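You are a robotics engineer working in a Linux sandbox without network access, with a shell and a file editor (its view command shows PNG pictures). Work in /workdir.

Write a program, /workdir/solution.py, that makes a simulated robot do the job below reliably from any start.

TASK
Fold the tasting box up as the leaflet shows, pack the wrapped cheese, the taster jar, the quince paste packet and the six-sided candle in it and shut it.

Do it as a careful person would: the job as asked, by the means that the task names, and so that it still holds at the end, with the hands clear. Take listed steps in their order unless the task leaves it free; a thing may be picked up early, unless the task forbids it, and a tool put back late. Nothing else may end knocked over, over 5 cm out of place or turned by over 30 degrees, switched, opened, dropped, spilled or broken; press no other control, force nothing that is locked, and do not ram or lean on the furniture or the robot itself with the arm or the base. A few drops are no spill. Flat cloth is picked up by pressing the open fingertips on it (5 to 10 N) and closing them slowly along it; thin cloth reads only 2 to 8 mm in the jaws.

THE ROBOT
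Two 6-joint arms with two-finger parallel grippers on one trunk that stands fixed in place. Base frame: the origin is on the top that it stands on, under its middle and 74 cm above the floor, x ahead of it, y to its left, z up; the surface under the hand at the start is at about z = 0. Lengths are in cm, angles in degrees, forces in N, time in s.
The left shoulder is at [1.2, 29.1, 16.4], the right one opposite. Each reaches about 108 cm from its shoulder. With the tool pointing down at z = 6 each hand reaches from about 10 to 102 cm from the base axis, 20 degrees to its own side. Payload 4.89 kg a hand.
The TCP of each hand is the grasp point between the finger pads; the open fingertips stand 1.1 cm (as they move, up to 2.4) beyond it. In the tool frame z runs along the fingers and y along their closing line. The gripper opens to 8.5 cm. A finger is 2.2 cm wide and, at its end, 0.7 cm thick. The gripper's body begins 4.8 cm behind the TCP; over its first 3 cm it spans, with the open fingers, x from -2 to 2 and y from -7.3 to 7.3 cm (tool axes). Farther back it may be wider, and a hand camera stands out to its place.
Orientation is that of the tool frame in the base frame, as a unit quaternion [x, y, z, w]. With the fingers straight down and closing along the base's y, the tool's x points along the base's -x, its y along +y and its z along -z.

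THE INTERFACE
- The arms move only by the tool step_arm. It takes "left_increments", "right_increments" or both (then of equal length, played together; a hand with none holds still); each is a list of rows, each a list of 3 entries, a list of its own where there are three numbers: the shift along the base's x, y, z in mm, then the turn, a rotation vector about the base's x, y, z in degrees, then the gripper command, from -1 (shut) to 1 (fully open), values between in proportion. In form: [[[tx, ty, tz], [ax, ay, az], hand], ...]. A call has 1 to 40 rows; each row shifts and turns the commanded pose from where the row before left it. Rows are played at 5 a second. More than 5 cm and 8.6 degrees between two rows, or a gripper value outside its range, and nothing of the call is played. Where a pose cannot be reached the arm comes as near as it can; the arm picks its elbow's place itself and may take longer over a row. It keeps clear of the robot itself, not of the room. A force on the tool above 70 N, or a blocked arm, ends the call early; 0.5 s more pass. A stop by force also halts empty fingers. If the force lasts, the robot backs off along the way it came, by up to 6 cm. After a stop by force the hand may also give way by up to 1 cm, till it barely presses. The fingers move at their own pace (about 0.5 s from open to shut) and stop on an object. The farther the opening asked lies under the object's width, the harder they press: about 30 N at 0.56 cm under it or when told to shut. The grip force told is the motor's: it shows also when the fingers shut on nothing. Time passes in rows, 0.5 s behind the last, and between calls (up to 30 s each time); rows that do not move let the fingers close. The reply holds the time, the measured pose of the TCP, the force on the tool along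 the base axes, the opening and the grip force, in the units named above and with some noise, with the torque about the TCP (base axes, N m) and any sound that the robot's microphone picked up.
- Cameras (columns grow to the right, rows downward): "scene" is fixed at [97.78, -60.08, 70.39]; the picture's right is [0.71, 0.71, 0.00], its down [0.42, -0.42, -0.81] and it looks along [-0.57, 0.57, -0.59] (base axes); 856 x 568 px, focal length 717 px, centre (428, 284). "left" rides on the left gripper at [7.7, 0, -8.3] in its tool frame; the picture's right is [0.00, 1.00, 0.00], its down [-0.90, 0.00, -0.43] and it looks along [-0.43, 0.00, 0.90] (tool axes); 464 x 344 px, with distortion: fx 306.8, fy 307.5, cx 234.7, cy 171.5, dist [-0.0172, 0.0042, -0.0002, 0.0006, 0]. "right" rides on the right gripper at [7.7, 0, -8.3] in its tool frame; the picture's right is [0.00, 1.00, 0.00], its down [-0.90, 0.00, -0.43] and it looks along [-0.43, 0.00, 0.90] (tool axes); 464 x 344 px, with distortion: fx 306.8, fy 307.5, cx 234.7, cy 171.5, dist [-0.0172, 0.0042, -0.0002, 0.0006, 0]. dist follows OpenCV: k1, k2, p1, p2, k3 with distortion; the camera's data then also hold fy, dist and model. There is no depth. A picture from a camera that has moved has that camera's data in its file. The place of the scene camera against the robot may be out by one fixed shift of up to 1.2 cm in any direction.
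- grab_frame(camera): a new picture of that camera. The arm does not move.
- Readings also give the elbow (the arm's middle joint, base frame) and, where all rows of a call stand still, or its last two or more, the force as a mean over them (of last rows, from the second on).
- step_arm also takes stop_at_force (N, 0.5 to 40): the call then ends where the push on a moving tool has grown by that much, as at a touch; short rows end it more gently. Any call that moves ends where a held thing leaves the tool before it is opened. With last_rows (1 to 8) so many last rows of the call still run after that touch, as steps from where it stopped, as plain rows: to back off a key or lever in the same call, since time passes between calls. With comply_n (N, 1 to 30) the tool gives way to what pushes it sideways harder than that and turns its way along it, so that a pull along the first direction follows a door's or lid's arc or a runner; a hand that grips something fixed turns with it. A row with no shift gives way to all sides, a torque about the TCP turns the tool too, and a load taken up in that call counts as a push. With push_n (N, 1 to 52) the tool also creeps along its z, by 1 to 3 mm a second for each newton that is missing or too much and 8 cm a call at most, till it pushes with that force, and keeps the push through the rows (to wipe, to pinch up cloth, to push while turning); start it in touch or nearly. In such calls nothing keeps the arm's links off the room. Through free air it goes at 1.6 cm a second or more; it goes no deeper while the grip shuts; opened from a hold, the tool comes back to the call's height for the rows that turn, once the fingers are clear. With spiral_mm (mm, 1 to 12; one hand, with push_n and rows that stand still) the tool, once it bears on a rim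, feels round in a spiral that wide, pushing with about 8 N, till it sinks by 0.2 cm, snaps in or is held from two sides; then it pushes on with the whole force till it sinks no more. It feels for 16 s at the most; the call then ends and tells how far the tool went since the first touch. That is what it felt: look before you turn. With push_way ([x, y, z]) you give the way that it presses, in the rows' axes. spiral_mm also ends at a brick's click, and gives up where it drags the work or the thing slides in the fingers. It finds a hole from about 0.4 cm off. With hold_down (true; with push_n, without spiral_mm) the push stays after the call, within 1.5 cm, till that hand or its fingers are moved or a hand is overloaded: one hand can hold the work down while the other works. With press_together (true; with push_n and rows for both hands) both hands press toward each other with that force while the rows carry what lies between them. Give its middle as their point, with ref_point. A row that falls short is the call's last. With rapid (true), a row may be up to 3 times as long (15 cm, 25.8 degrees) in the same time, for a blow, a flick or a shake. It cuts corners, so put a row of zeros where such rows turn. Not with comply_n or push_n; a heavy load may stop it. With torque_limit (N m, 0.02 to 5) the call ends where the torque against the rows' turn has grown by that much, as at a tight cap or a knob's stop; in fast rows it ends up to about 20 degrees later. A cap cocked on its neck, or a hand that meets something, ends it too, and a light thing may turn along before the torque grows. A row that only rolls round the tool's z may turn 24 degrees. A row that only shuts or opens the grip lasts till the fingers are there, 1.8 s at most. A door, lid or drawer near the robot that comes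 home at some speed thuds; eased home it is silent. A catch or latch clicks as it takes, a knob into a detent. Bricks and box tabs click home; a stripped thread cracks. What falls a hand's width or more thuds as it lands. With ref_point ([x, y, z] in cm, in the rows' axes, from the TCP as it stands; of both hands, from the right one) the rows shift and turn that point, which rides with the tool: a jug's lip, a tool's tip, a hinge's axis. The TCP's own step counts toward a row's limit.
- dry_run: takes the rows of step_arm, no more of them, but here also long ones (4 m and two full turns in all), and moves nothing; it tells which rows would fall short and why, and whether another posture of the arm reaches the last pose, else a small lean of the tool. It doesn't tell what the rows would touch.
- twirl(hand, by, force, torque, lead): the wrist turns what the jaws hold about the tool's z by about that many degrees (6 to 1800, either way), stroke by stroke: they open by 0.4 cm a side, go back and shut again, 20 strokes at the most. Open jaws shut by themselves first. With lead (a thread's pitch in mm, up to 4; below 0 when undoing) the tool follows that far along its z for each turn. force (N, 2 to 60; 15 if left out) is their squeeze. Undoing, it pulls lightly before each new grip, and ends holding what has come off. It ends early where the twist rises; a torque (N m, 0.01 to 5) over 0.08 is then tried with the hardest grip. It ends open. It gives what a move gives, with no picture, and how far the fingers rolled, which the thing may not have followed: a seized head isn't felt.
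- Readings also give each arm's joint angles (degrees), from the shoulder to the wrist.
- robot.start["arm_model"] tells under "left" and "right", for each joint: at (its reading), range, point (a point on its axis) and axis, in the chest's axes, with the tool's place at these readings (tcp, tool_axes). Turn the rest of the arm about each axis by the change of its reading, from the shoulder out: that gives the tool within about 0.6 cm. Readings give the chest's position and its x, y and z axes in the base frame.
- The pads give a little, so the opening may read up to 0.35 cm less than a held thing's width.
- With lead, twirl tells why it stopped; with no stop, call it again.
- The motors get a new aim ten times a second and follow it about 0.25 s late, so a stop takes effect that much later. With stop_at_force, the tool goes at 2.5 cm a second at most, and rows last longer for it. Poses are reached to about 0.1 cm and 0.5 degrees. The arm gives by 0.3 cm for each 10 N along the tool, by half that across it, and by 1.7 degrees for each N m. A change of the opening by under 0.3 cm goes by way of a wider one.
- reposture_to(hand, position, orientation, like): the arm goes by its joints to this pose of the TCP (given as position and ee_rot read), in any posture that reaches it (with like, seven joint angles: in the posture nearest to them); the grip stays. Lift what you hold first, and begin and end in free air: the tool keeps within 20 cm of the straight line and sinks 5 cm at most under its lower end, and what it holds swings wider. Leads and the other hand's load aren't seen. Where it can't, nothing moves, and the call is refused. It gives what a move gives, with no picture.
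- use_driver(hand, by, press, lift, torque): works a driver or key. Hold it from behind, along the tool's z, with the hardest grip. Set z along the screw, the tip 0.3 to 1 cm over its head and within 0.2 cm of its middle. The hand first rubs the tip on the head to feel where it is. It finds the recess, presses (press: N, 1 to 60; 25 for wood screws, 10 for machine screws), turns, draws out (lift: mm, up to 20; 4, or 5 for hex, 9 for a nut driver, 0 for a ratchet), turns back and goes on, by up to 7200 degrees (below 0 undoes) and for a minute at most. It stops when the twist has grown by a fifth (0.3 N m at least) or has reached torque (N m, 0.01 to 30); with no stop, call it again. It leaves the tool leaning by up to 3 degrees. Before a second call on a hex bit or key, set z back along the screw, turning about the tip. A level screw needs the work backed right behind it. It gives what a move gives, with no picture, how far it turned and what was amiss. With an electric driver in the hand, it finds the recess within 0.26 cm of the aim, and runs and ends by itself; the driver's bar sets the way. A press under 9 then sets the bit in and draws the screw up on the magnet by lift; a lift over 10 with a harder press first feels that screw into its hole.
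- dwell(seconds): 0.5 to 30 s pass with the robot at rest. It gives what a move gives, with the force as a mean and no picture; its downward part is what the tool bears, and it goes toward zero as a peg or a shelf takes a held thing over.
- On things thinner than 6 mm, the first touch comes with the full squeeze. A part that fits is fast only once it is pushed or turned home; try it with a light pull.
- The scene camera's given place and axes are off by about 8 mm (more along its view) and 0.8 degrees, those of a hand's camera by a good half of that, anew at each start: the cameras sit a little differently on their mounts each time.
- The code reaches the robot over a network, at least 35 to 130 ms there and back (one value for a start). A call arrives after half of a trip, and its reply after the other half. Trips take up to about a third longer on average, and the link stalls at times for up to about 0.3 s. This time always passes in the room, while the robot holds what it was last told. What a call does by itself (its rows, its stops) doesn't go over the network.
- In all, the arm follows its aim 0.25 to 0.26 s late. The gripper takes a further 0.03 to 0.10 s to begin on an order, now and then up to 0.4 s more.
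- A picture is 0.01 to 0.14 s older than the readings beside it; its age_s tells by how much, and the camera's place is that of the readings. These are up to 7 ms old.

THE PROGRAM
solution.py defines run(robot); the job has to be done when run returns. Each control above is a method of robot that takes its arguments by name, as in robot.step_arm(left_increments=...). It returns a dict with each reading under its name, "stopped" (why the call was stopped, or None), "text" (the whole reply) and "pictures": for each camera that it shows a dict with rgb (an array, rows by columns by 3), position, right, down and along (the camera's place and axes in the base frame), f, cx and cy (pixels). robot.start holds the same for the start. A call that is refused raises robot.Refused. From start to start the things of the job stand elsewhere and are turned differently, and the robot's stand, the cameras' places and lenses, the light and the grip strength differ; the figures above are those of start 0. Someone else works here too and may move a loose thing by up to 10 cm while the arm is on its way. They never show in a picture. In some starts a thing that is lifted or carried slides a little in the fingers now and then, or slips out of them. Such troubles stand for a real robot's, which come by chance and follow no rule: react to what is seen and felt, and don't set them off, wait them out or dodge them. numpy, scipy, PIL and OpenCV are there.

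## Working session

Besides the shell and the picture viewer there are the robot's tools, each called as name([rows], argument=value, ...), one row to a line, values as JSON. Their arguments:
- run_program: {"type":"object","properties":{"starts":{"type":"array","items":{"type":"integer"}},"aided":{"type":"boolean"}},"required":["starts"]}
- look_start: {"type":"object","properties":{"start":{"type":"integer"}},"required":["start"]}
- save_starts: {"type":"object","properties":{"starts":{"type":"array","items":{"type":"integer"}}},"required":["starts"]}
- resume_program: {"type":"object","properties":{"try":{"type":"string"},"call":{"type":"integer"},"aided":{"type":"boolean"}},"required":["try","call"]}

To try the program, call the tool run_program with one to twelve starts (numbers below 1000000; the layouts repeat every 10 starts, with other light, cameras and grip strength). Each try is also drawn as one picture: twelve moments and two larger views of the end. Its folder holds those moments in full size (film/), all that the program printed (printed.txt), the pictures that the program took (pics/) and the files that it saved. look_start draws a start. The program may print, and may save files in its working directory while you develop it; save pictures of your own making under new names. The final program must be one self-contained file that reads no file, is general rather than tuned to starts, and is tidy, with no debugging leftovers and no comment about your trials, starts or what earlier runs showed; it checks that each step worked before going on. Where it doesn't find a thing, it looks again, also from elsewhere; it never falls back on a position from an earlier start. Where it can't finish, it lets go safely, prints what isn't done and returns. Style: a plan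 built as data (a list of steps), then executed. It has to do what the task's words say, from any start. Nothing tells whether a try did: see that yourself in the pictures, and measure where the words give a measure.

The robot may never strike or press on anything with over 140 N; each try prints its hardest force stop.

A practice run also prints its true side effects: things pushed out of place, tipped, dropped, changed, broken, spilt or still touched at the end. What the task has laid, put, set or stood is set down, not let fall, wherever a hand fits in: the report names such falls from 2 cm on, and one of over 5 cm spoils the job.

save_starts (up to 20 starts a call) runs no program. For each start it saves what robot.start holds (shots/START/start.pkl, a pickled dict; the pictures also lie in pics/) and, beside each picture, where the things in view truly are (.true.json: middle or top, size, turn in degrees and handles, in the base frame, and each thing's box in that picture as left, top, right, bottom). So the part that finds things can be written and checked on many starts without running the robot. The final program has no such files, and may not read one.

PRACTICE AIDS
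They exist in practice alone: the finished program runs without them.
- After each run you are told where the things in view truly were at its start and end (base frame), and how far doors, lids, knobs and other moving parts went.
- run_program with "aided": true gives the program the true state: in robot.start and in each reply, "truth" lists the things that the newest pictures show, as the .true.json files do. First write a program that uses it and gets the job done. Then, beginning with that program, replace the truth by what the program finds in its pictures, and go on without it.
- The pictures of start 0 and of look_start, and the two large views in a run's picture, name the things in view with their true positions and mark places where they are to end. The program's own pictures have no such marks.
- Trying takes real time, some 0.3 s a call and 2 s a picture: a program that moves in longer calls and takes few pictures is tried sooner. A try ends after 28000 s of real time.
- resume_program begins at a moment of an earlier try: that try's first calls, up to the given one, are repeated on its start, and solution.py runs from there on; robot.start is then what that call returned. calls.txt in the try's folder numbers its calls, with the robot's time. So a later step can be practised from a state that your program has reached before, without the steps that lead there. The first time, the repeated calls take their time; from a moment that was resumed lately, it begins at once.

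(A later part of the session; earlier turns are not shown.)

```bash
cd /workdir; ls; ls src dev; wc -l src/* dev/*.py; cat src/a_geometry.py
```

```text
dev
pics
runs
shots
solution.py
src
start0
v
dev:
e1.py
e10.py
e11.py
e12.py
e13.py
e14.py
e15.py
e16.py
e17.py
e18.py
e19.py
e2.py
e20.py
e21.py
e22.py
e23.py
e24.py
e25.py
e26.py
e27.py
e28.py
e3.py
e4.py
e5.py
e6.py
e7.py
e8.py
e9.py
hv.py
kin.py
mock0.py
mont.py
ops.py
ov.py
rect.py
s1.py
top.py
xlib.py

src:
a_geometry.py
b_motion.py
  174 src/a_geometry.py
   90 src/b_motion.py
   21 dev/e1.py
   27 dev/e10.py
   29 dev/e11.py
    7 dev/e12.py
   14 dev/e13.py
   16 dev/e14.py
   28 dev/e15.py
   18 dev/e16.py
   26 dev/e17.py
    6 dev/e18.py
    2 dev/e19.py
   23 dev/e2.py
   13 dev/e20.py
   14 dev/e21.py
   11 dev/e22.py
   10 dev/e23.py
   16 dev/e24.py
   11 dev/e25.py
   16 dev/e26.py
   16 dev/e27.py
   16 dev/e28.py
   42 dev/e3.py
   28 dev/e4.py
   26 dev/e5.py
   42 dev/e6.py
   31 dev/e7.py
   21 dev/e8.py
   32 dev/e9.py
   17 dev/hv.py
   15 dev/kin.py
   26 dev/mock0.py
   11 dev/mont.py
   87 dev/ops.py
   18 dev/ov.py
    9 dev/rect.py
   32 dev/s1.py
   21 dev/top.py
  131 dev/xlib.py
 1193 total
"""Folds the tasting box as its leaflet shows, packs the four things in it and shuts it."""
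import re
from collections import namedtuple

import cv2
import numpy as np
from scipy.ndimage import map_coordinates
from scipy.optimize import least_squares
from scipy.spatial.transform import Rotation

# ---------------------------------------------------------------- geometry (cm, degrees)

HANDS = ('left', 'right')
X, Y, UP = np.eye(3)
OPEN = 8.5

Pose = namedtuple('Pose', 'p R w')          # TCP, tool axes, opening


def sind(a):
    return np.sin(np.radians(a))


def cosd(a):
    return np.cos(np.radians(a))


def unit(v):
    return np.asarray(v, float) / np.linalg.norm(v)


def wrap(a):
    return (a + 180) % 360 - 180


def other(hand):
    return HANDS[hand == 'left']


def steps(a, b, size):
    """Values from a to b, both included, at most `size` apart."""
    return np.linspace(a, b, max(1, int(np.ceil(abs(b - a) / size))) + 1)


def turn(yaw):
    """Rotation matrices about the vertical."""
    c, s, o = cosd(yaw), sind(yaw), np.zeros_like(yaw, float)
    return np.stack([np.stack(row, -1) for row in ((c, -s, o), (s, c, o), (o, o, o + 1))], -2)


def put(place, points):
    """Points of a thing's own frame in the base frame; a place is (x, y, yaw)."""
    return np.asarray(points, float) @ turn(place[2]).T + [place[0], place[1], 0]


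def take(place, points):
    """Points of the base frame in a thing's own frame."""
    return (np.asarray(points, float) - [place[0], place[1], 0]) @ turn(place[2])


def tool(along, camera):
    """Tool axes with the fingers pointing `along` and the camera towards `camera`."""
    z = unit(along)
    x = unit(np.asarray(camera, float) - z * (z @ camera))
    return np.column_stack([x, np.cross(z, x), z])


def tip_length(w):
    """How far the fingertips stand beyond the TCP at an opening."""
    return np.sqrt(32.5 - (w / 2 - .6) ** 2) - 3.29


def tip_pose(tip, along, camera, w=0.):
    """The pose that has the middle between the fingertips at `tip`."""
    R = tool(along, camera)
    return Pose(np.asarray(tip, float) - tip_length(w) * R[:, 2], R, w)


def placed(place, pose):
    return Pose(put(place, pose.p), turn(place[2]) @ pose.R, pose.w)


def moved(pose, shift=0., w=None):
    return Pose(pose.p + shift, pose.R, pose.w if w is None else w)


# ---------------------------------------------------------------- the arms

SHOULDER = np.array([6, 42, 16.39])
MIRROR = {'left': np.array([1., 1, 1]), 'right': np.array([1., -1, 1])}
JOINT_RANGE = np.array([[-170, 170], [-95, 112], [2, 164], [-66, 273], [12, 168], [-175, 175]], float)
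UPPER, FORE, OFFSET, WRIST, REACH = 42.5, 39.2, 13.4, 10., 24.2


def dot(a, b):
    return (a * b).sum(-1)


def arm_plane(q1):
    o = np.zeros_like(q1)
    return np.stack([cosd(q1), -sind(q1), o], -1), np.stack([sind(q1), cosd(q1), o], -1)


def joints(hand, p, R):
    """Joint angles for tool poses (any leading shape); NaN where a pose is out of reach."""
    z, x = R[..., 2] * MIRROR[hand], R[..., 0] * MIRROR[hand]
    wrist = p * MIRROR[hand] - REACH * z - SHOULDER
    with np.errstate(invalid='ignore', divide='ignore'):
        q1 = -np.degrees(np.arctan2(wrist[..., 1], wrist[..., 0])
                         + np.arcsin(OFFSET / np.hypot(wrist[..., 0], wrist[..., 1])))
        e, n = arm_plane(q1)
        q5 = np.degrees(np.arccos(-dot(z, n)))
        a = np.degrees(np.arctan2(-dot(z, e), -z[..., 2]))
        u = cosd(a)[..., None] * e - sind(a)[..., None] * UP
        r, h = dot(wrist - WRIST * u, e), wrist[..., 2] - WRIST * u[..., 2]
        q3 = np.degrees(np.arccos((r * r + h * h - UPPER ** 2 - FORE ** 2) / (2 * UPPER * FORE)))
    q2 = np.degrees(np.arctan2(r, h) - np.arctan2(FORE * sind(q3), UPPER + FORE * cosd(q3)))
    q6 = np.degrees(np.arctan2(dot(np.cross(u, x), z), -dot(u, x)))
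    return np.stack([wrap(q1), q2, q3, (q2 + q3 - a + 66) % 360 - 66, q5, q6], -1)


def skeleton(q):
    """The left arm's sideways axis, elbow, wrist point, wrist axis and tool axes z and x."""
    c = [q[..., i, None] for i in range(6)]
    e, n = arm_plane(q[..., 0])
    elbow = SHOULDER + UPPER * (sind(c[1]) * e + cosd(c[1]) * UP)
    wrist = elbow + FORE * (sind(c[1] + c[2]) * e + cosd(c[1] + c[2]) * UP)
    a = c[1] + c[2] - c[3]
    u = cosd(a) * e - sind(a) * UP
    z = -sind(c[4]) * (sind(a) * e + cosd(a) * UP) - cosd(c[4]) * n
    return n, elbow, wrist, u, z, np.cross(z, u) * sind(c[5]) - u * cosd(c[5])


def tool_at(hand, q):
    n, _, wrist, u, z, x = skeleton(q)
    z, x = z * MIRROR[hand], x * MIRROR[hand]
    return (wrist - OFFSET * n + WRIST * u) * MIRROR[hand] + REACH * z, np.stack([x, np.cross(z, x), z], -1)


# The arm as balls: first the links from the shoulder out, then the gripper, last the fingers.
LINK_RADII = [7, 6.5] + [6.3] * 2 + [5.2] * 6 + [5.8] * 3 + [4.2] * 7 + [4.4] * 6
GRIPPER = np.array([[0, 0, -26.5, 4.2], [0, 0, -21.5, 4.3], [0, 0, -16.5, 4.1], [0, 0, -12, 3.9], [0, 0, -8, 3.7],
                    [8.2, 0, -9.5, 2.6], [5, 0, -11, 1.8], [-4.2, 1.2, -9.8, 2.1], [-4.2, -1.2, -9.8, 2.1]])
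RADII = np.array(LINK_RADII + list(GRIPPER[:, 3]) + [1.9, 1.6, 1.1, 1.1] * 2)
ROOT, OUTER, HAND_BALLS = slice(0, 8), slice(20, None), slice(len(LINK_RADII), None)
FINGERS = np.isin(np.arange(len(RADII)), len(RADII) - np.array([1, 2, 5, 6]))


def balls(hand, q, w):
    """Middles of the arm's balls for joint angles (..., 6) and openings (...)."""
    n, elbow, wrist, u, z, x = skeleton(q)
    y, w = np.cross(z, x), np.asarray(w, float)[..., None]
    top = SHOULDER + 0 * n
    links = ([top - 11 * UP, top + UP, top - 8 * n, top - 15.5 * n]
             + [top + (elbow - top) * t - 13.8 * n for t in np.arange(1, 7) / 7]
             + [elbow - d * n for d in (2, 8, 14.5)]
             + [elbow + (wrist - elbow) * t - .7 * n for t in np.arange(1, 8) / 8]
             + [wrist - d * n for d in (-1.5, 3.5, 8.5)]
             + [wrist - OFFSET * n + d * u for d in (-1.5, 2.5, 6.5)])
    tcp = wrist - OFFSET * n + WRIST * u + REACH * z
    gripper = [tcp + a * x + b * y + c * z for a, b, c, _ in GRIPPER]
    tip = tip_length(w)
    finger = ((4.5 + .13 * w, -5.8), (1.9 + .38 * w, tip - 5.6), (w / 2 + .2, tip - 2.8), (w / 2 + .1, tip - .9))
    return np.stack(links + gripper + [tcp + s * b * y + c * z for s in (1, -1) for b, c in finger], -2) * MIRROR[hand]


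def gap(a, ra, b, rb):
    """The least distance between two sets of balls."""
    d2 = dot(a, a)[..., :, None] + dot(b, b)[..., None, :] - 2 * a @ np.swapaxes(b, -1, -2)
    return (np.sqrt(np.maximum(d2, 0)) - ra[:, None] - rb).min((-1, -2))


MAST = np.array([[0, 0, 2.5, 6.2], [5, 0, 10.5, 3.8], [0, 0, 10.5, 4], [-6, 0, 10.5, 3.8]]
                + [[-.2 * (z - 13), 0, z, 3.2] for z in range(15, 90, 5)])
```

```bash
cd /workdir; cat src/b_motion.py; cat dev/s1.py; cat dev/mock0.py
```

```text
# ---------------------------------------------------------------- moving the arms

class Trouble(Exception):
    """A step did not go as planned."""


class Arms:
    """Plays lists of poses and keeps track of what the arms were told and what they feel."""

    def __init__(self, robot):
        self.robot = robot
        self.last = robot.start
        self.heard = []
        self.pressing = set()
        self.aim = {hand: self.pose(hand) for hand in HANDS}

    def pose(self, hand):
        R = Rotation.from_quat(self.last[hand + '_ee_rot']).as_matrix()
        return Pose(np.array(self.last[hand + '_position']), R, min(OPEN, self.width(hand)))

    def width(self, hand):
        return max(0., self.last[hand + '_grip_width'])

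    def force(self, hand):
        return np.array(self.last[hand + '_ft_force'])

    def settle(self, hand):
        """Takes the measured pose as the commanded one; true in free air and after a stop."""
        self.aim[hand] = moved(self.pose(hand), w=self.aim[hand].w)

    def rows(self, hand, way, speed):
        """The rows along a way, each with the pose that it ends at."""
        rows, a = [], self.aim[hand]
        for b in way:
            shift = b.p - a.p
            spin = Rotation.from_matrix(b.R @ a.R.T).as_rotvec(degrees=True)
            n = max(1, int(np.ceil(max(np.linalg.norm(shift) / speed, np.linalg.norm(spin) / 8))))
            row = [list(shift * 10 / n), list(spin / n), float(np.clip(2 * b.w / OPEN - 1, -1, 1))]
            rows += [(row, b)] * n
            a = b
        return rows

    def play(self, ways, speed=3., still=1, **options):
        """Moves along {hand: poses}; tells whether a touch that was asked for ended the move."""
        rows = {hand: self.rows(hand, way, speed) for hand, way in ways.items()}
        count = max(map(len, rows.values())) + still
        for some in rows.values():
            some += [([[0, 0, 0], [0, 0, 0], some[-1][0][2]], some[-1][1])] * (count - len(some))
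        for first in range(0, count, 40):
            part = {hand + '_increments': [row for row, _ in some[first:first + 40]] for hand, some in rows.items()}
            self.last = self.robot.step_arm(**part, **options)
            self.heard += re.findall(r'\w+', ' '.join(re.findall(r'heard: (.*)', self.last['text'])))
            stop = self.last['stopped']
            if not stop:
                continue
            row = re.search(r'row (\d+)', stop)
            done = min(count, first + (int(row.group(1)) if row else 1)) - 1
            for hand, some in rows.items():
                self.aim[hand] = moved(self.pose(hand), w=some[done][1].w)
            if 'as much as was asked' in stop:
                return True
            if 'left the tool' not in stop:
                raise Trouble(stop)
            rest = {hand: list({id(pose): pose for _, pose in some[done:]}.values()) for hand, some in rows.items()}
            return self.play(rest, speed, still, **options)
        self.aim.update({hand: way[-1] for hand, way in ways.items()})
        return False

    def go(self, hand, *way, **options):
        return self.play({hand: list(way)}, **options)

    def shift(self, hand, by, w=None, **options):
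        return self.go(hand, moved(self.aim[hand], by, w), **options)

    def touch(self, hand, by, force=3):
        return self.shift(hand, by, speed=.2, still=0, stop_at_force=force)

    def feel(self, hand):
        """The force on a hand at rest, as a mean."""
        self.shift(hand, 0, still=4)
        return self.force(hand)


def sweep(hand, a, b):
    """Joint angles on the straight way in joint space between two poses."""
    qa, qb = joints(hand, a.p, a.R), joints(hand, b.p, b.R)
    span = np.nan_to_num(np.abs(qb - qa) * [1.3, 1.3, 1, 1, 1, 1]).max()
    return np.linspace(qa, qb, 2 + int(span / 5))
import pickle
def run(robot):
    A=Arms(robot); pics=[]; truth={}
    def grab(c):
        r=robot.grab_frame(camera=c)
        for o in r['truth']: truth[o['name']]=o
        pics.append(dict(r['pictures'][c],cam=c,poses={h:tuple(A.pose(h)) for h in HANDS}))
    def to(goals):
        ways={}
        for h,g in goals.items():
            ways[h]=[Pose(p,R,g.w) for p,R in zip(*tool_at(h,sweep(h,A.aim[h],g)))][1:]
        A.play(ways,speed=4.5,still=2)
        for h in goals:
            e=np.linalg.norm(A.pose(h).p-A.aim[h].p)
            if e>.3: print('short',h,e)
            A.settle(h)
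    grab('scene')
    A.play({h:[moved(A.aim[h],(45-A.aim[h].p[2])*UP)] for h in HANDS})
    def view(h,p,az): return Pose(np.array(p,float)*MIRROR[h],tool(-UP,-np.array([cosd(az),sind(az),0])*MIRROR[h]),OPEN)
    for az in (90,20,-50,-125,-175):
        to({h:view(h,(34,27,45),az) for h in HANDS})
        for h in HANDS: grab(h)
    grab('scene')
    b=truth['tasting box']; pl=(*b['centre'][:2],b['yaw'])
    for h in HANDS:
        to({other(h):view(other(h),(34,50,45),0)})
        for y,d in ((-8,1),(22,-1)) if (h=='left')==(abs(pl[2])<90) else ((-8,1),(22,-1)):
            c=put(pl,[0,y,0]); c[0]=max(c[0],22); base=SHOULDER*MIRROR[h]; az0=np.degrees(np.arctan2(*(c-base)[1::-1]))+80*d
            f=np.array([cosd(az0),sind(az0),0]); to({h:Pose(c+31*UP-2*f,tool(-UP,-f),OPEN)}); grab(h)
        to({h:view(h,(34,50,45),0)})
    grab('scene')
    pickle.dump((pics,truth),open('survey.pkl','wb')); print(A.last['clock'])
import sys,pickle,json,glob,numpy as np,runpy,os
from scipy.spatial.transform import Rotation as Rot
def truth(k):
    T={}
    for f in glob.glob(f'/workdir/shots/{k}/pics/*.true.json'):
        d=json.load(open(f))
        for o in (d if isinstance(d,list) else d['things']): T[o['name']]=o
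    return list(T.values())
class Mock:
    class Refused(Exception): pass
    def __init__(s,k):
        s.start=pickle.load(open(f'/workdir/shots/{k}/start.pkl','rb')); s.start['truth']=s.T=truth(k); s.s={a:b for a,b in s.start.items() if a!='pictures'}
    def step_arm(s,**kw):
        s.s=dict(s.s); n=set()
        for h in ('left','right'):
            rows=kw.get(h+'_increments')
            if rows is None: continue
            n.add(len(rows)); json.dumps(rows)
            for d,a,g in rows:
                assert np.linalg.norm(d)<=50 and np.linalg.norm(a)<=8.6 and -1<=g<=1,(d,a,g)
                s.s[h+'_position']=list(np.array(s.s[h+'_position'])+np.array(d)/10); s.s[h+'_ee_rot']=list((Rot.from_rotvec(a,degrees=True)*Rot.from_quat(s.s[h+'_ee_rot'])).as_quat()); s.s[h+'_grip_width']=4.25*(g+1)
        assert len(n)==1 and 1<=max(n)<=40; s.s['clock']+=.2*max(n)+.6
        return s.s
    def grab_frame(s,camera): return dict(pictures={camera:s.start['pictures'][camera]},truth=s.T,text='',stopped=None)
os.chdir('/tmp')
for k in map(int,sys.argv[1:]): runpy.run_path('/workdir/solution.py')['run'](Mock(k))
```

```bash
cd /workdir; cat dev/xlib.py dev/ops.py
```

```text
import numpy as np, time, re
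from scipy.spatial.transform import Rotation as Rot
np.set_printoptions(precision=2, suppress=True, linewidth=200)
def unit(v):
    v=np.asarray(v,float); return v/np.linalg.norm(v)
def rot(axis,deg): return Rot.from_rotvec(unit(axis)*np.radians(deg)).as_matrix()
def tool(z,x=None,y=None):
    z=unit(z)
    if x is not None:
        x=np.asarray(x,float); x=unit(x-z*(x@z)); y=np.cross(z,x)
    else:
        y=np.asarray(y,float); y=unit(y-z*(y@z)); x=np.cross(y,z)
    return np.column_stack([x,y,z])
LIM=np.array([[-170,170],[-95,112],[2,164],[-66,273],[-170,170],[-175,175]],float)
def ik(h,p,R,flip=False):
    m=np.array([1,1 if h=='left' else -1,1]); z=R[:,2]*m; x=R[:,0]*m
    W=np.asarray(p)*m-24.2*z-[6,42,16.39]; d=np.hypot(W[0],W[1])
    if d<13.5: return None
    q1=-(np.arctan2(W[1],W[0])+np.arcsin(13.4/d)); e=np.array([np.cos(q1),-np.sin(q1),0]); n=np.array([np.sin(q1),np.cos(q1),0])
    q6=np.arccos(np.clip(-z@n,-1,1))*(-1 if flip else 1); w=(z+np.cos(q6)*n)/np.sin(q6); a=np.arctan2(-w@e,-w[2])
    u=np.cos(a)*e-np.sin(a)*np.array([0,0,1.]); V=W-10*u; r,hh=V@e,V[2]
    c=(r*r+hh*hh-42.5**2-39.2**2)/(2*42.5*39.2)
    if abs(c)>1: return None
    q4=np.arccos(c); q2=np.arctan2(r,hh)-np.arctan2(39.2*np.sin(q4),42.5+39.2*np.cos(q4))
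    q7=np.arctan2(np.cross(-u,x)@-z,-u@x)
    q=np.degrees([q1,q2,q4,q2+q4-a,q6,q7]); q[3]=(q[3]+66)%360-66
    return q
def margin(q): return -99 if q is None else float(min((q-LIM[:,0]).min(),(LIM[:,1]-q).min()))
class X:
    def __init__(s,robot):
        s.r=robot; s.last=robot.start; s.cmd={}; s.g={}; s.truth={}
        for h in ('left','right'):
            s.sync(h); w=s.last[h+'_grip_width']; s.g[h]=1.0 if w>8.3 else -1.0 if w<0.6 else w/4.25-1
        s.note(robot.start)
    def sync(s,h): s.cmd[h]=s.pose(h)
    def pose(s,h): return np.array(s.last[h+'_position']),Rot.from_quat(s.last[h+'_ee_rot']).as_matrix()
    def note(s,r):
        t=r.get('truth')
        if t:
            if isinstance(t,dict): t=t.get('things',t)
            for o in t: s.truth[o['name']]=dict(o,clock=r.get('clock',s.last.get('clock')))
    def rows(s,h,way,mm,dg):
        p,R=s.cmd[h]; out=[]
        for w in way:
            q,Q=np.asarray(w[0],float),w[1]
            g=w[2] if len(w)>2 else s.g[h]
            if margin(ik(h,q,Q))<3: print('!!LIMIT',h,q,ik(h,q,Q))
            rv=Rot.from_matrix(Q@R.T).as_rotvec(degrees=True); d=(q-p)*10
            n=max(1,int(np.ceil(max(np.linalg.norm(d)/mm,np.linalg.norm(rv)/dg))))
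            out+=[[list(d/n),list(rv/n),g]]*n; p,R=q,Q; s.g[h]=g
        s.cmd[h]=(p,R); return out
    def go(s,left=None,right=None,mm=30,dg=7,hold=0,**kw):
        rows={h:s.rows(h,w,mm,dg) for h,w in (('left',left),('right',right)) if w}
        n=max(len(v) for v in rows.values())+hold
        for h in rows: rows[h]+=[[[0,0,0],[0,0,0],s.g[h]]]*(n-len(rows[h]))
        for i in range(0,n,40):
            s.last=s.r.step_arm(**{h+'_increments':v[i:i+40] for h,v in rows.items()},**kw); s.note(s.last)
            ex=[l for l in s.last['text'].split('\n') if not re.match(r'(clock|left_|right_|chest|stops so far|left joints|right joints|stopped)',l)]
            if ex: print('TEXT',[e[:300] for e in ex])
            if s.last['stopped']:
                if 'as much as was asked' not in s.last['stopped']: print('STOPPED',s.last['stopped'][:200])
                for h in rows: s.sync(h)
                break
        return s.last
    def grab(s,c):
        r=s.r.grab_frame(camera=c); s.note(r); return r
    def show(s,tag='',hs=('left','right')):
        print(tag,'t=%.1f'%s.last['clock'],*[f"{h[0]}: {np.array(s.last[h+'_position'])} e{np.array(s.last[h+'_position'])-s.cmd[h][0]} F{np.array(s.last[h+'_ft_force'])} w{s.last[h+'_grip_width']}" for h in hs])
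    def angles(s,tag=''):
        b=s.truth['tasting box']
        now={''.join(w[0] for w in n[12:].split())if len(n)>15 else n[12:]:round(t['now']) for n,t in s.truth.items() if 'now' in t}; old=getattr(s,'old',{}); s.old=now
        print(' ',tag,*b['centre'][:2],b['yaw'],b['tilt'],*[f'{n}={v}' for n,v in now.items() if old.get(n,0)!=v])
    def frame(s):
        b=s.truth['tasting box']; return np.array([*b['centre'][:2],0.]),rot([0,0,1],b['yaw'])
    def touch(s,h,d,f=4,mm=2):
        p,R=s.cmd[h]; r=s.go(**{h:[(p+np.array(d),R)]},mm=mm,stop_at_force=f); return bool(r['stopped'])
    def shift(s,h,d,**kw):
        p,R=s.cmd[h]; return s.go(**{h:[(p+np.array(d),R)]},**kw)
def tiplen(w): return -3.29+np.sqrt(32.5-(w/2-.6)**2)
UP=np.array([0,0,1.])
def sind(a): return np.sin(np.radians(a))
def cosd(a): return np.cos(np.radians(a))
class Hinge:
    """u outward, z up from the table, s along; finger +1 = outer finger's pad tip edge, -1 = inner finger's, 0 = middle"""
    def __init__(s,x,h,o,d,cam):
        s.x,s.h=x,h; c,B=x.frame() if not hasattr(x,'fr') else x.fr; s.o=c+B@np.array([*o,0.]); s.d=B@np.array([*d,0.]); s.cam=B@np.array([*cam,0.])
    def __call__(s,u,z,al=0,w=8.5,f=1,along=0,side=0):
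        R=tool(-UP*cosd(al)-s.d*sind(al),x=s.cam); out=s.d*cosd(al)-UP*sind(al)
        if side: R=rot(out,side)@R
        return (s.o+u*s.d+z*UP+along*s.cam-f*w/2*out-tiplen(w)*R[:,2],R,w/4.25-1)
    def tip(s,f=1):
        p,R=s.x.pose(s.h); w=4.25*(s.x.g[s.h]+1); out=R[:,1]*np.sign(R[:,1]@s.d); q=p+f*w/2*out+tiplen(w)*R[:,2]-s.o
        return np.array([q@s.d,q[2]])
    def force(s):
        F=np.array(s.x.last[s.h+'_ft_force']); return np.array([F@s.d,F[2]])
    def go(s,way,**kw): return s.x.go(**{s.h:way},**kw)
    def log(s,t): print(t,s.tip(),'F',s.force(),'w',s.x.last[s.h+'_grip_width'],end=''); s.x.angles()
    def arc(s,r,t,z0=0,al=3.5,w=8.5): return s(r*cosd(t)+.1*sind(t),z0+r*sind(t)+.12*(1-cosd(t))-(.1 if t==0 else 0),al,w)
    def lift(s,L,mid=18,top=27,load=11,pre=.3,shrink=0,al=3.5,w=8.5):
        x=s.x; s.go([s(L+.6,9,al,w),s(L+.6,.5,al,w)],hold=1); x.touch(s.h,[0,0,-1.5],f=3); z0=s.tip()[1]
        r=L-pre; s.go([s(L+.5,z0-.05,al,w)])
        for k in range(6):
            s.go([s.arc(r,0,z0)],hold=3,mm=4); F=s.force(); s.log(f'pre z0={z0:.2f} r={r:.2f}')
            if F[0]>load-1.5: break
            r-=min(.3,(load+.5-F[0])/30)
        s.go([s.arc(r-shrink*t,t,z0) for t in np.arange(3,mid+1,3)],hold=1); s.log('mid')
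        s.go([s.arc(r-shrink*t,t,z0) for t in np.arange(mid+3,top+1,3)],hold=1); s.log('lifted')
        s.go([s(L+.7,r*sind(top),al,w),s(L+.7,.4,al,w),s(L+.5,z0,al,w)]); s.log('free')
        return r,z0
    def push(s,L,t,r=3.85,al=15,w=8.5):
        if t<90-al:
            cu,cz=L*cosd(t)+.15*sind(t),.15+L*sind(t)-.15*cosd(t); d=np.interp(t,[8,20,90-al],[.35,1,L-r])
            return s(cu-d*sind(al),cz-d*cosd(al),al,w)
        return s(r*cosd(t)+.15*sind(t),.15+r*sind(t)-.15*cosd(t),al,w)
def hold(x,h,tip,z,xd,f=35):
    c,B=x.frame(); R=B@tool(z,x=xd); p=c+B@np.array(tip,float)-2.38*R[:,2]
    x.go(**{h:[(p+[0,0,12],R,-1),(p+[0,0,1.2],R,-1)]}); x.touch(h,[0,0,-3]); x.shift(h,[0,0,0],hold=6,push_n=f,hold_down=True,push_way=[0,0,-1],comply_n=2); x.show('held',(h,))

def free(x,h,dz=5):
    x.shift(h,[0,0,dz],hold=2); x.sync(h)
def drag(x,pts,Rs,c2,yaw2,f=10):
    c,B=x.frame(); yaw=np.degrees(np.arctan2(B[1,0],B[0,0]))
    def at(h,k,z):
        M=rot(UP,(yaw2-yaw)*k); R=M@B@Rs[h]
        return (c+(np.array([*c2,0])-c)*k+M@B@[*pts[h],z]-2.38*R[:,2],R,-1)
    x.go(**{h:[at(h,0,12),at(h,0,1)] for h in pts},hold=1)
    x.go(**{h:[at(h,0,.1)] for h in pts},mm=3,hold=2); x.show('down')
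    n=int(max(np.linalg.norm(at(h,1,0)[0]-at(h,0,0)[0]) for h in pts)/.5)+1
    x.go(**{h:[at(h,k/n,.1) for k in range(1,n+1)] for h in pts},hold=2,push_n=f,push_way=[0,0,-1]); x.show('dragged'); x.angles()
    x.go(**{h:[(x.cmd[h][0]+[0,0,6],x.cmd[h][1])] for h in pts},hold=2); x.angles()
    for h in pts: x.sync(h)
def wall(x,h,sg,y,cam,top=164):
    H=Hinge(x,h,[9.12*sg,y],[sg,0],cam)
    r,z0=H.lift(5.3,load=15,pre=.5); r+=.1
    H.go([H.arc(r,0,z0)],mm=5,hold=2)
    H.go([H.arc(r,t,z0) for t in range(3,31,3)]+[H.arc(np.interp(t,[30,70],[r,4.2]),t,z0,al=np.interp(t,[30,60],[3.5,15])) for t in range(33,71,4)]+[H.push(5.3,t,4.2) for t in range(75,top+1,5)],hold=1)
    c=top
    for k in range(4):
        H.go([H.push(5.3,c,4.2)],hold=2); u,z=H.tip(); a=np.degrees(np.arctan2(z-.15,u))+2; H.log(f'over {c:.0f} {a:.1f}')
        if a>top-1.5: break
        c+=top-a
    H.go([H.push(5.3,t,4.2) for t in range(top,60,-10)]+[H(3,8,5)],hold=1); H.log('rest')
def ears(x,h,end):
    for sg in (1,-1):
        H=Hinge(x,h,[9.12*sg,9.3*end],[sg,0],[0,end])
        def ear(p,r=3.4,w=6.5):
            h=1.1*abs(sind(p))+.5*abs(cosd(p))+.15
            return H(-r*sind(p)+h*cosd(p)+.45,2.3,0,w,-1,along=r*cosd(p)+h*sind(p))
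        a=ear(-70); H.go([(a[0]+[0,0,7],a[1],a[2]),a],hold=1)
        H.go([ear(p) for p in range(-70,151,10)],hold=1); H.log('ear')
        H.go([H(.15,2.3,0,2.6,1,along=-3.4)],hold=2,mm=8); H.log('support')
        H.go([H(1.5,2.3,0,6.5,1,along=-3.4)],hold=2); H.go([H(1.5,9,0,6.5,1,along=-3.4)],hold=1); H.log('ear rest')
def front_up(x,h):
    H=Hinge(x,h,[0,-9.7],[0,-1],[-1,0]); r=9.5
    S=lambda t,a,dz=0: H(r*cosd(t),r*sind(t)+dz,0,0,0,along=-a-1.1)
    H.go([S(0,9.3,9),S(0,9.3,.5)],hold=1); x.touch(h,[0,0,-1.5],f=3); z0=H.tip(0)[1]
    a=8.4; H.go([S(0,9.2,z0)])
    for k in range(6):
        H.go([S(0,a,z0-.05)],hold=3,mm=4); F=-np.array(x.last[h+'_ft_force'])@H.cam; H.log(f'pre {z0:.2f} a={a:.2f} P={F:.1f}')
        if F>7: break
        a-=min(.3,(9-F)/30)
    H.go([S(t,a,z0) for t in range(3,22,3)],hold=1); H.log(f"21 P={-np.array(x.last[h+'_ft_force'])@H.cam:.1f}")
    H.go([S(t,a,z0) for t in range(24,37,3)]+[S(36,10),H(14,6,10,0,0,along=-10)],hold=1); H.log('rest')
def front_push(x,h):
    H=Hinge(x,h,[0,-9.7],[0,-1],[-1,0])
    H.go([H(12.5,6,45),H(12,.55,45)],hold=1); H.go([H(10,.55,45)],mm=4,stop_at_force=8); H.log('under')
    H.go([H(np.interp(t,[0,60],[10,8.3])*cosd(t)+.15*sind(t),.55*cosd(t)+np.interp(t,[0,60],[10,8.3])*sind(t),np.interp(t,[20,70],[45,20])) for t in range(5,93,4)],hold=1); H.log('up')
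    H.go([H(4,9,25),H(10,11,30),H(11,6,40,4.1)],hold=1); H.log('out')
def front_roll(x,h):
    H=Hinge(x,h,[0,-9.7],[0,-1],[-1,0])
    H.go([H(13,7,40,4.1,-1),H(12,3.6,40,4.1,-1)]+[H(8.7*cosd(t)+.7*sind(t),8.7*sind(t),40,4.1,-1) for t in range(25,91,5)],hold=1); H.log('in')
    def roll(p,r=3.4):
        hu,hz=np.interp(p,[0,90,180],[0,-.2,-.62]),5.45
        iu,iz=hu-r*sind(p)+.15*cosd(p),hz+r*cosd(p)+.15*sind(p); al=np.interp(p,[60,90,135,170],[40,25,10,0])
        return H(iu,iz,al,4.1 if p<60 else (.17-iu)/cosd(al),-1)
    for p0,p1 in ((0,45),(45,90),(90,120),(120,150),(150,170),(170,180)):
        H.go([roll(p) for p in range(p0+5,p1+1,5)],hold=2); H.log(f'roll {p1}')
        if p1 in (90,150): x.grab('scene')
    H.go([H(-.3,2.05,0,0,0)],hold=4); H.log('squeeze')
    H.go([H(-.3,2.05,0,4,0)],hold=3); H.log('open')
    H.go([H(-.3,14,0,4,0)],hold=1); H.log('away'); x.grab('scene'); x.grab(h)
def flap(x,h,o,d,cam,L,top,load=15):
    H=Hinge(x,h,o,d,cam); rr=L-1.1
    r,z0=H.lift(L,load=load,pre=.5); r+=.1
    H.go([H.arc(r,0,z0)],mm=5,hold=2)
    H.go([H.arc(r,t,z0) for t in range(3,31,3)]+[H.arc(np.interp(t,[30,70],[r,rr]),t,z0,al=np.interp(t,[30,60],[3.5,15])) for t in range(33,71,4)]+[H.push(L,t,rr) for t in range(75,top+1,5)],hold=1)
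    c=top
    for k in range(4):
        H.go([H.push(L,c,rr)],hold=2); u,z=H.tip(); a=np.degrees(np.arctan2(z-.15,u))+2; H.log(f'over {c:.0f} {a:.1f}')
        if a>top-1.5: break
        c+=top-a
    H.go([H.push(L,t,rr) for t in range(top,40,-10)]+[H(5,8,5)],hold=1); H.log('rest')
def away(x,h,p=None):
    p=p or [42,30 if h=='left' else -34,25]
    x.go(**{h:[(np.array([*x.cmd[h][0][:2],max(18,x.cmd[h][0][2])]),x.cmd[h][1]),(np.array(p,float),tool([0,0,-1],x=[-1,0,0]))]})
def pack(x,h,name,at,w):
    o=x.truth[name]; c,B=x.frame(); p=np.array([*o['centre'][:2],0.])
    base=np.array([6,42 if h=='left' else -42,0.])
    def best(ang,step,p):
        a0=np.degrees(np.arctan2(*(base-p)[1::-1])); return ang+step*np.round((a0-ang)/step)
    ya=best(o['yaw']+(90 if 'candle' in name else 0),180 if 'quince' in name else 60,p); R=tool(-UP,x=[cosd(ya),sind(ya),0])
    g=min(1,(w+2)/4.25-1); z=.5+tiplen(w)
    x.go(**{h:[(p+[0,0,16],R,g),(p+[0,0,z+.3],R,g)]},hold=1); x.go(**{h:[(p+[0,0,z],R,(w-.8)/4.25-1)]},hold=4); x.show(name,(h,))
    q=c+B@[*at,0]; d=B@[*at,0]; yb=best(np.degrees(np.arctan2(d[1],d[0])),180,q); Q=tool(-UP,x=[cosd(yb),sind(yb),0])
    x.go(**{h:[(p+[0,0,14],R),(q+[0,0,14],Q),(q+[0,0,z+1.2],Q)]},hold=1); x.touch(h,[0,0,-2],f=3); x.show('set',(h,))
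    x.go(**{h:[(x.cmd[h][0],Q,(w+1)/4.25-1)]},hold=3); x.shift(h,[0,0,12])
def lidpt(x,tb,tl,a,n,xx=0):
    c,B=x.frame() if not hasattr(x,'fr') else x.fr; g=tb+tl
    return c+B@[xx,9.65+5.3*cosd(tb)+a*cosd(g)+n*sind(g),.15+5.3*sind(tb)+a*sind(g)-n*cosd(g)]
def lean(x,al,cam):
    c,B=x.frame() if not hasattr(x,'fr') else x.fr
    return B@tool([0,-sind(al),-cosd(al)],x=cam)
def flappt(x,tb,tl,ph,s,n):
    c,B=x.fr; g=tb+tl+ph
    return lidpt(x,tb,tl,18.29,0)+B@[0,s*cosd(g)+n*sind(g),s*sind(g)-n*cosd(g)]
def vblock(x,tl,back=0,zz=3.8):
    c,B=x.fr; al=min(np.arange(0,80,.1),key=lambda a:abs(zz+8.5*sind(a)-5.6-(8.5*cosd(a)-.25)/np.tan(np.radians(tl))))
    R=lean(x,al,[-1,0,0]); return (c+B@[0,9.9+back-4.25*cosd(al),zz+4.25*sind(al)]-1.1*R[:,2],R,1)
```

```bash
cd /workdir; cat src/a_geometry.py src/b_motion.py dev/s1.py > solution.py; python3 dev/mock0.py 0 1 2 3 4 5 6 7 8 9
```

```text
71.39999999999999
70.6
75.00000000000001
76.6
77.39999999999999
71.2
74.40000000000002
76.6
77.0
75.79999999999998
```

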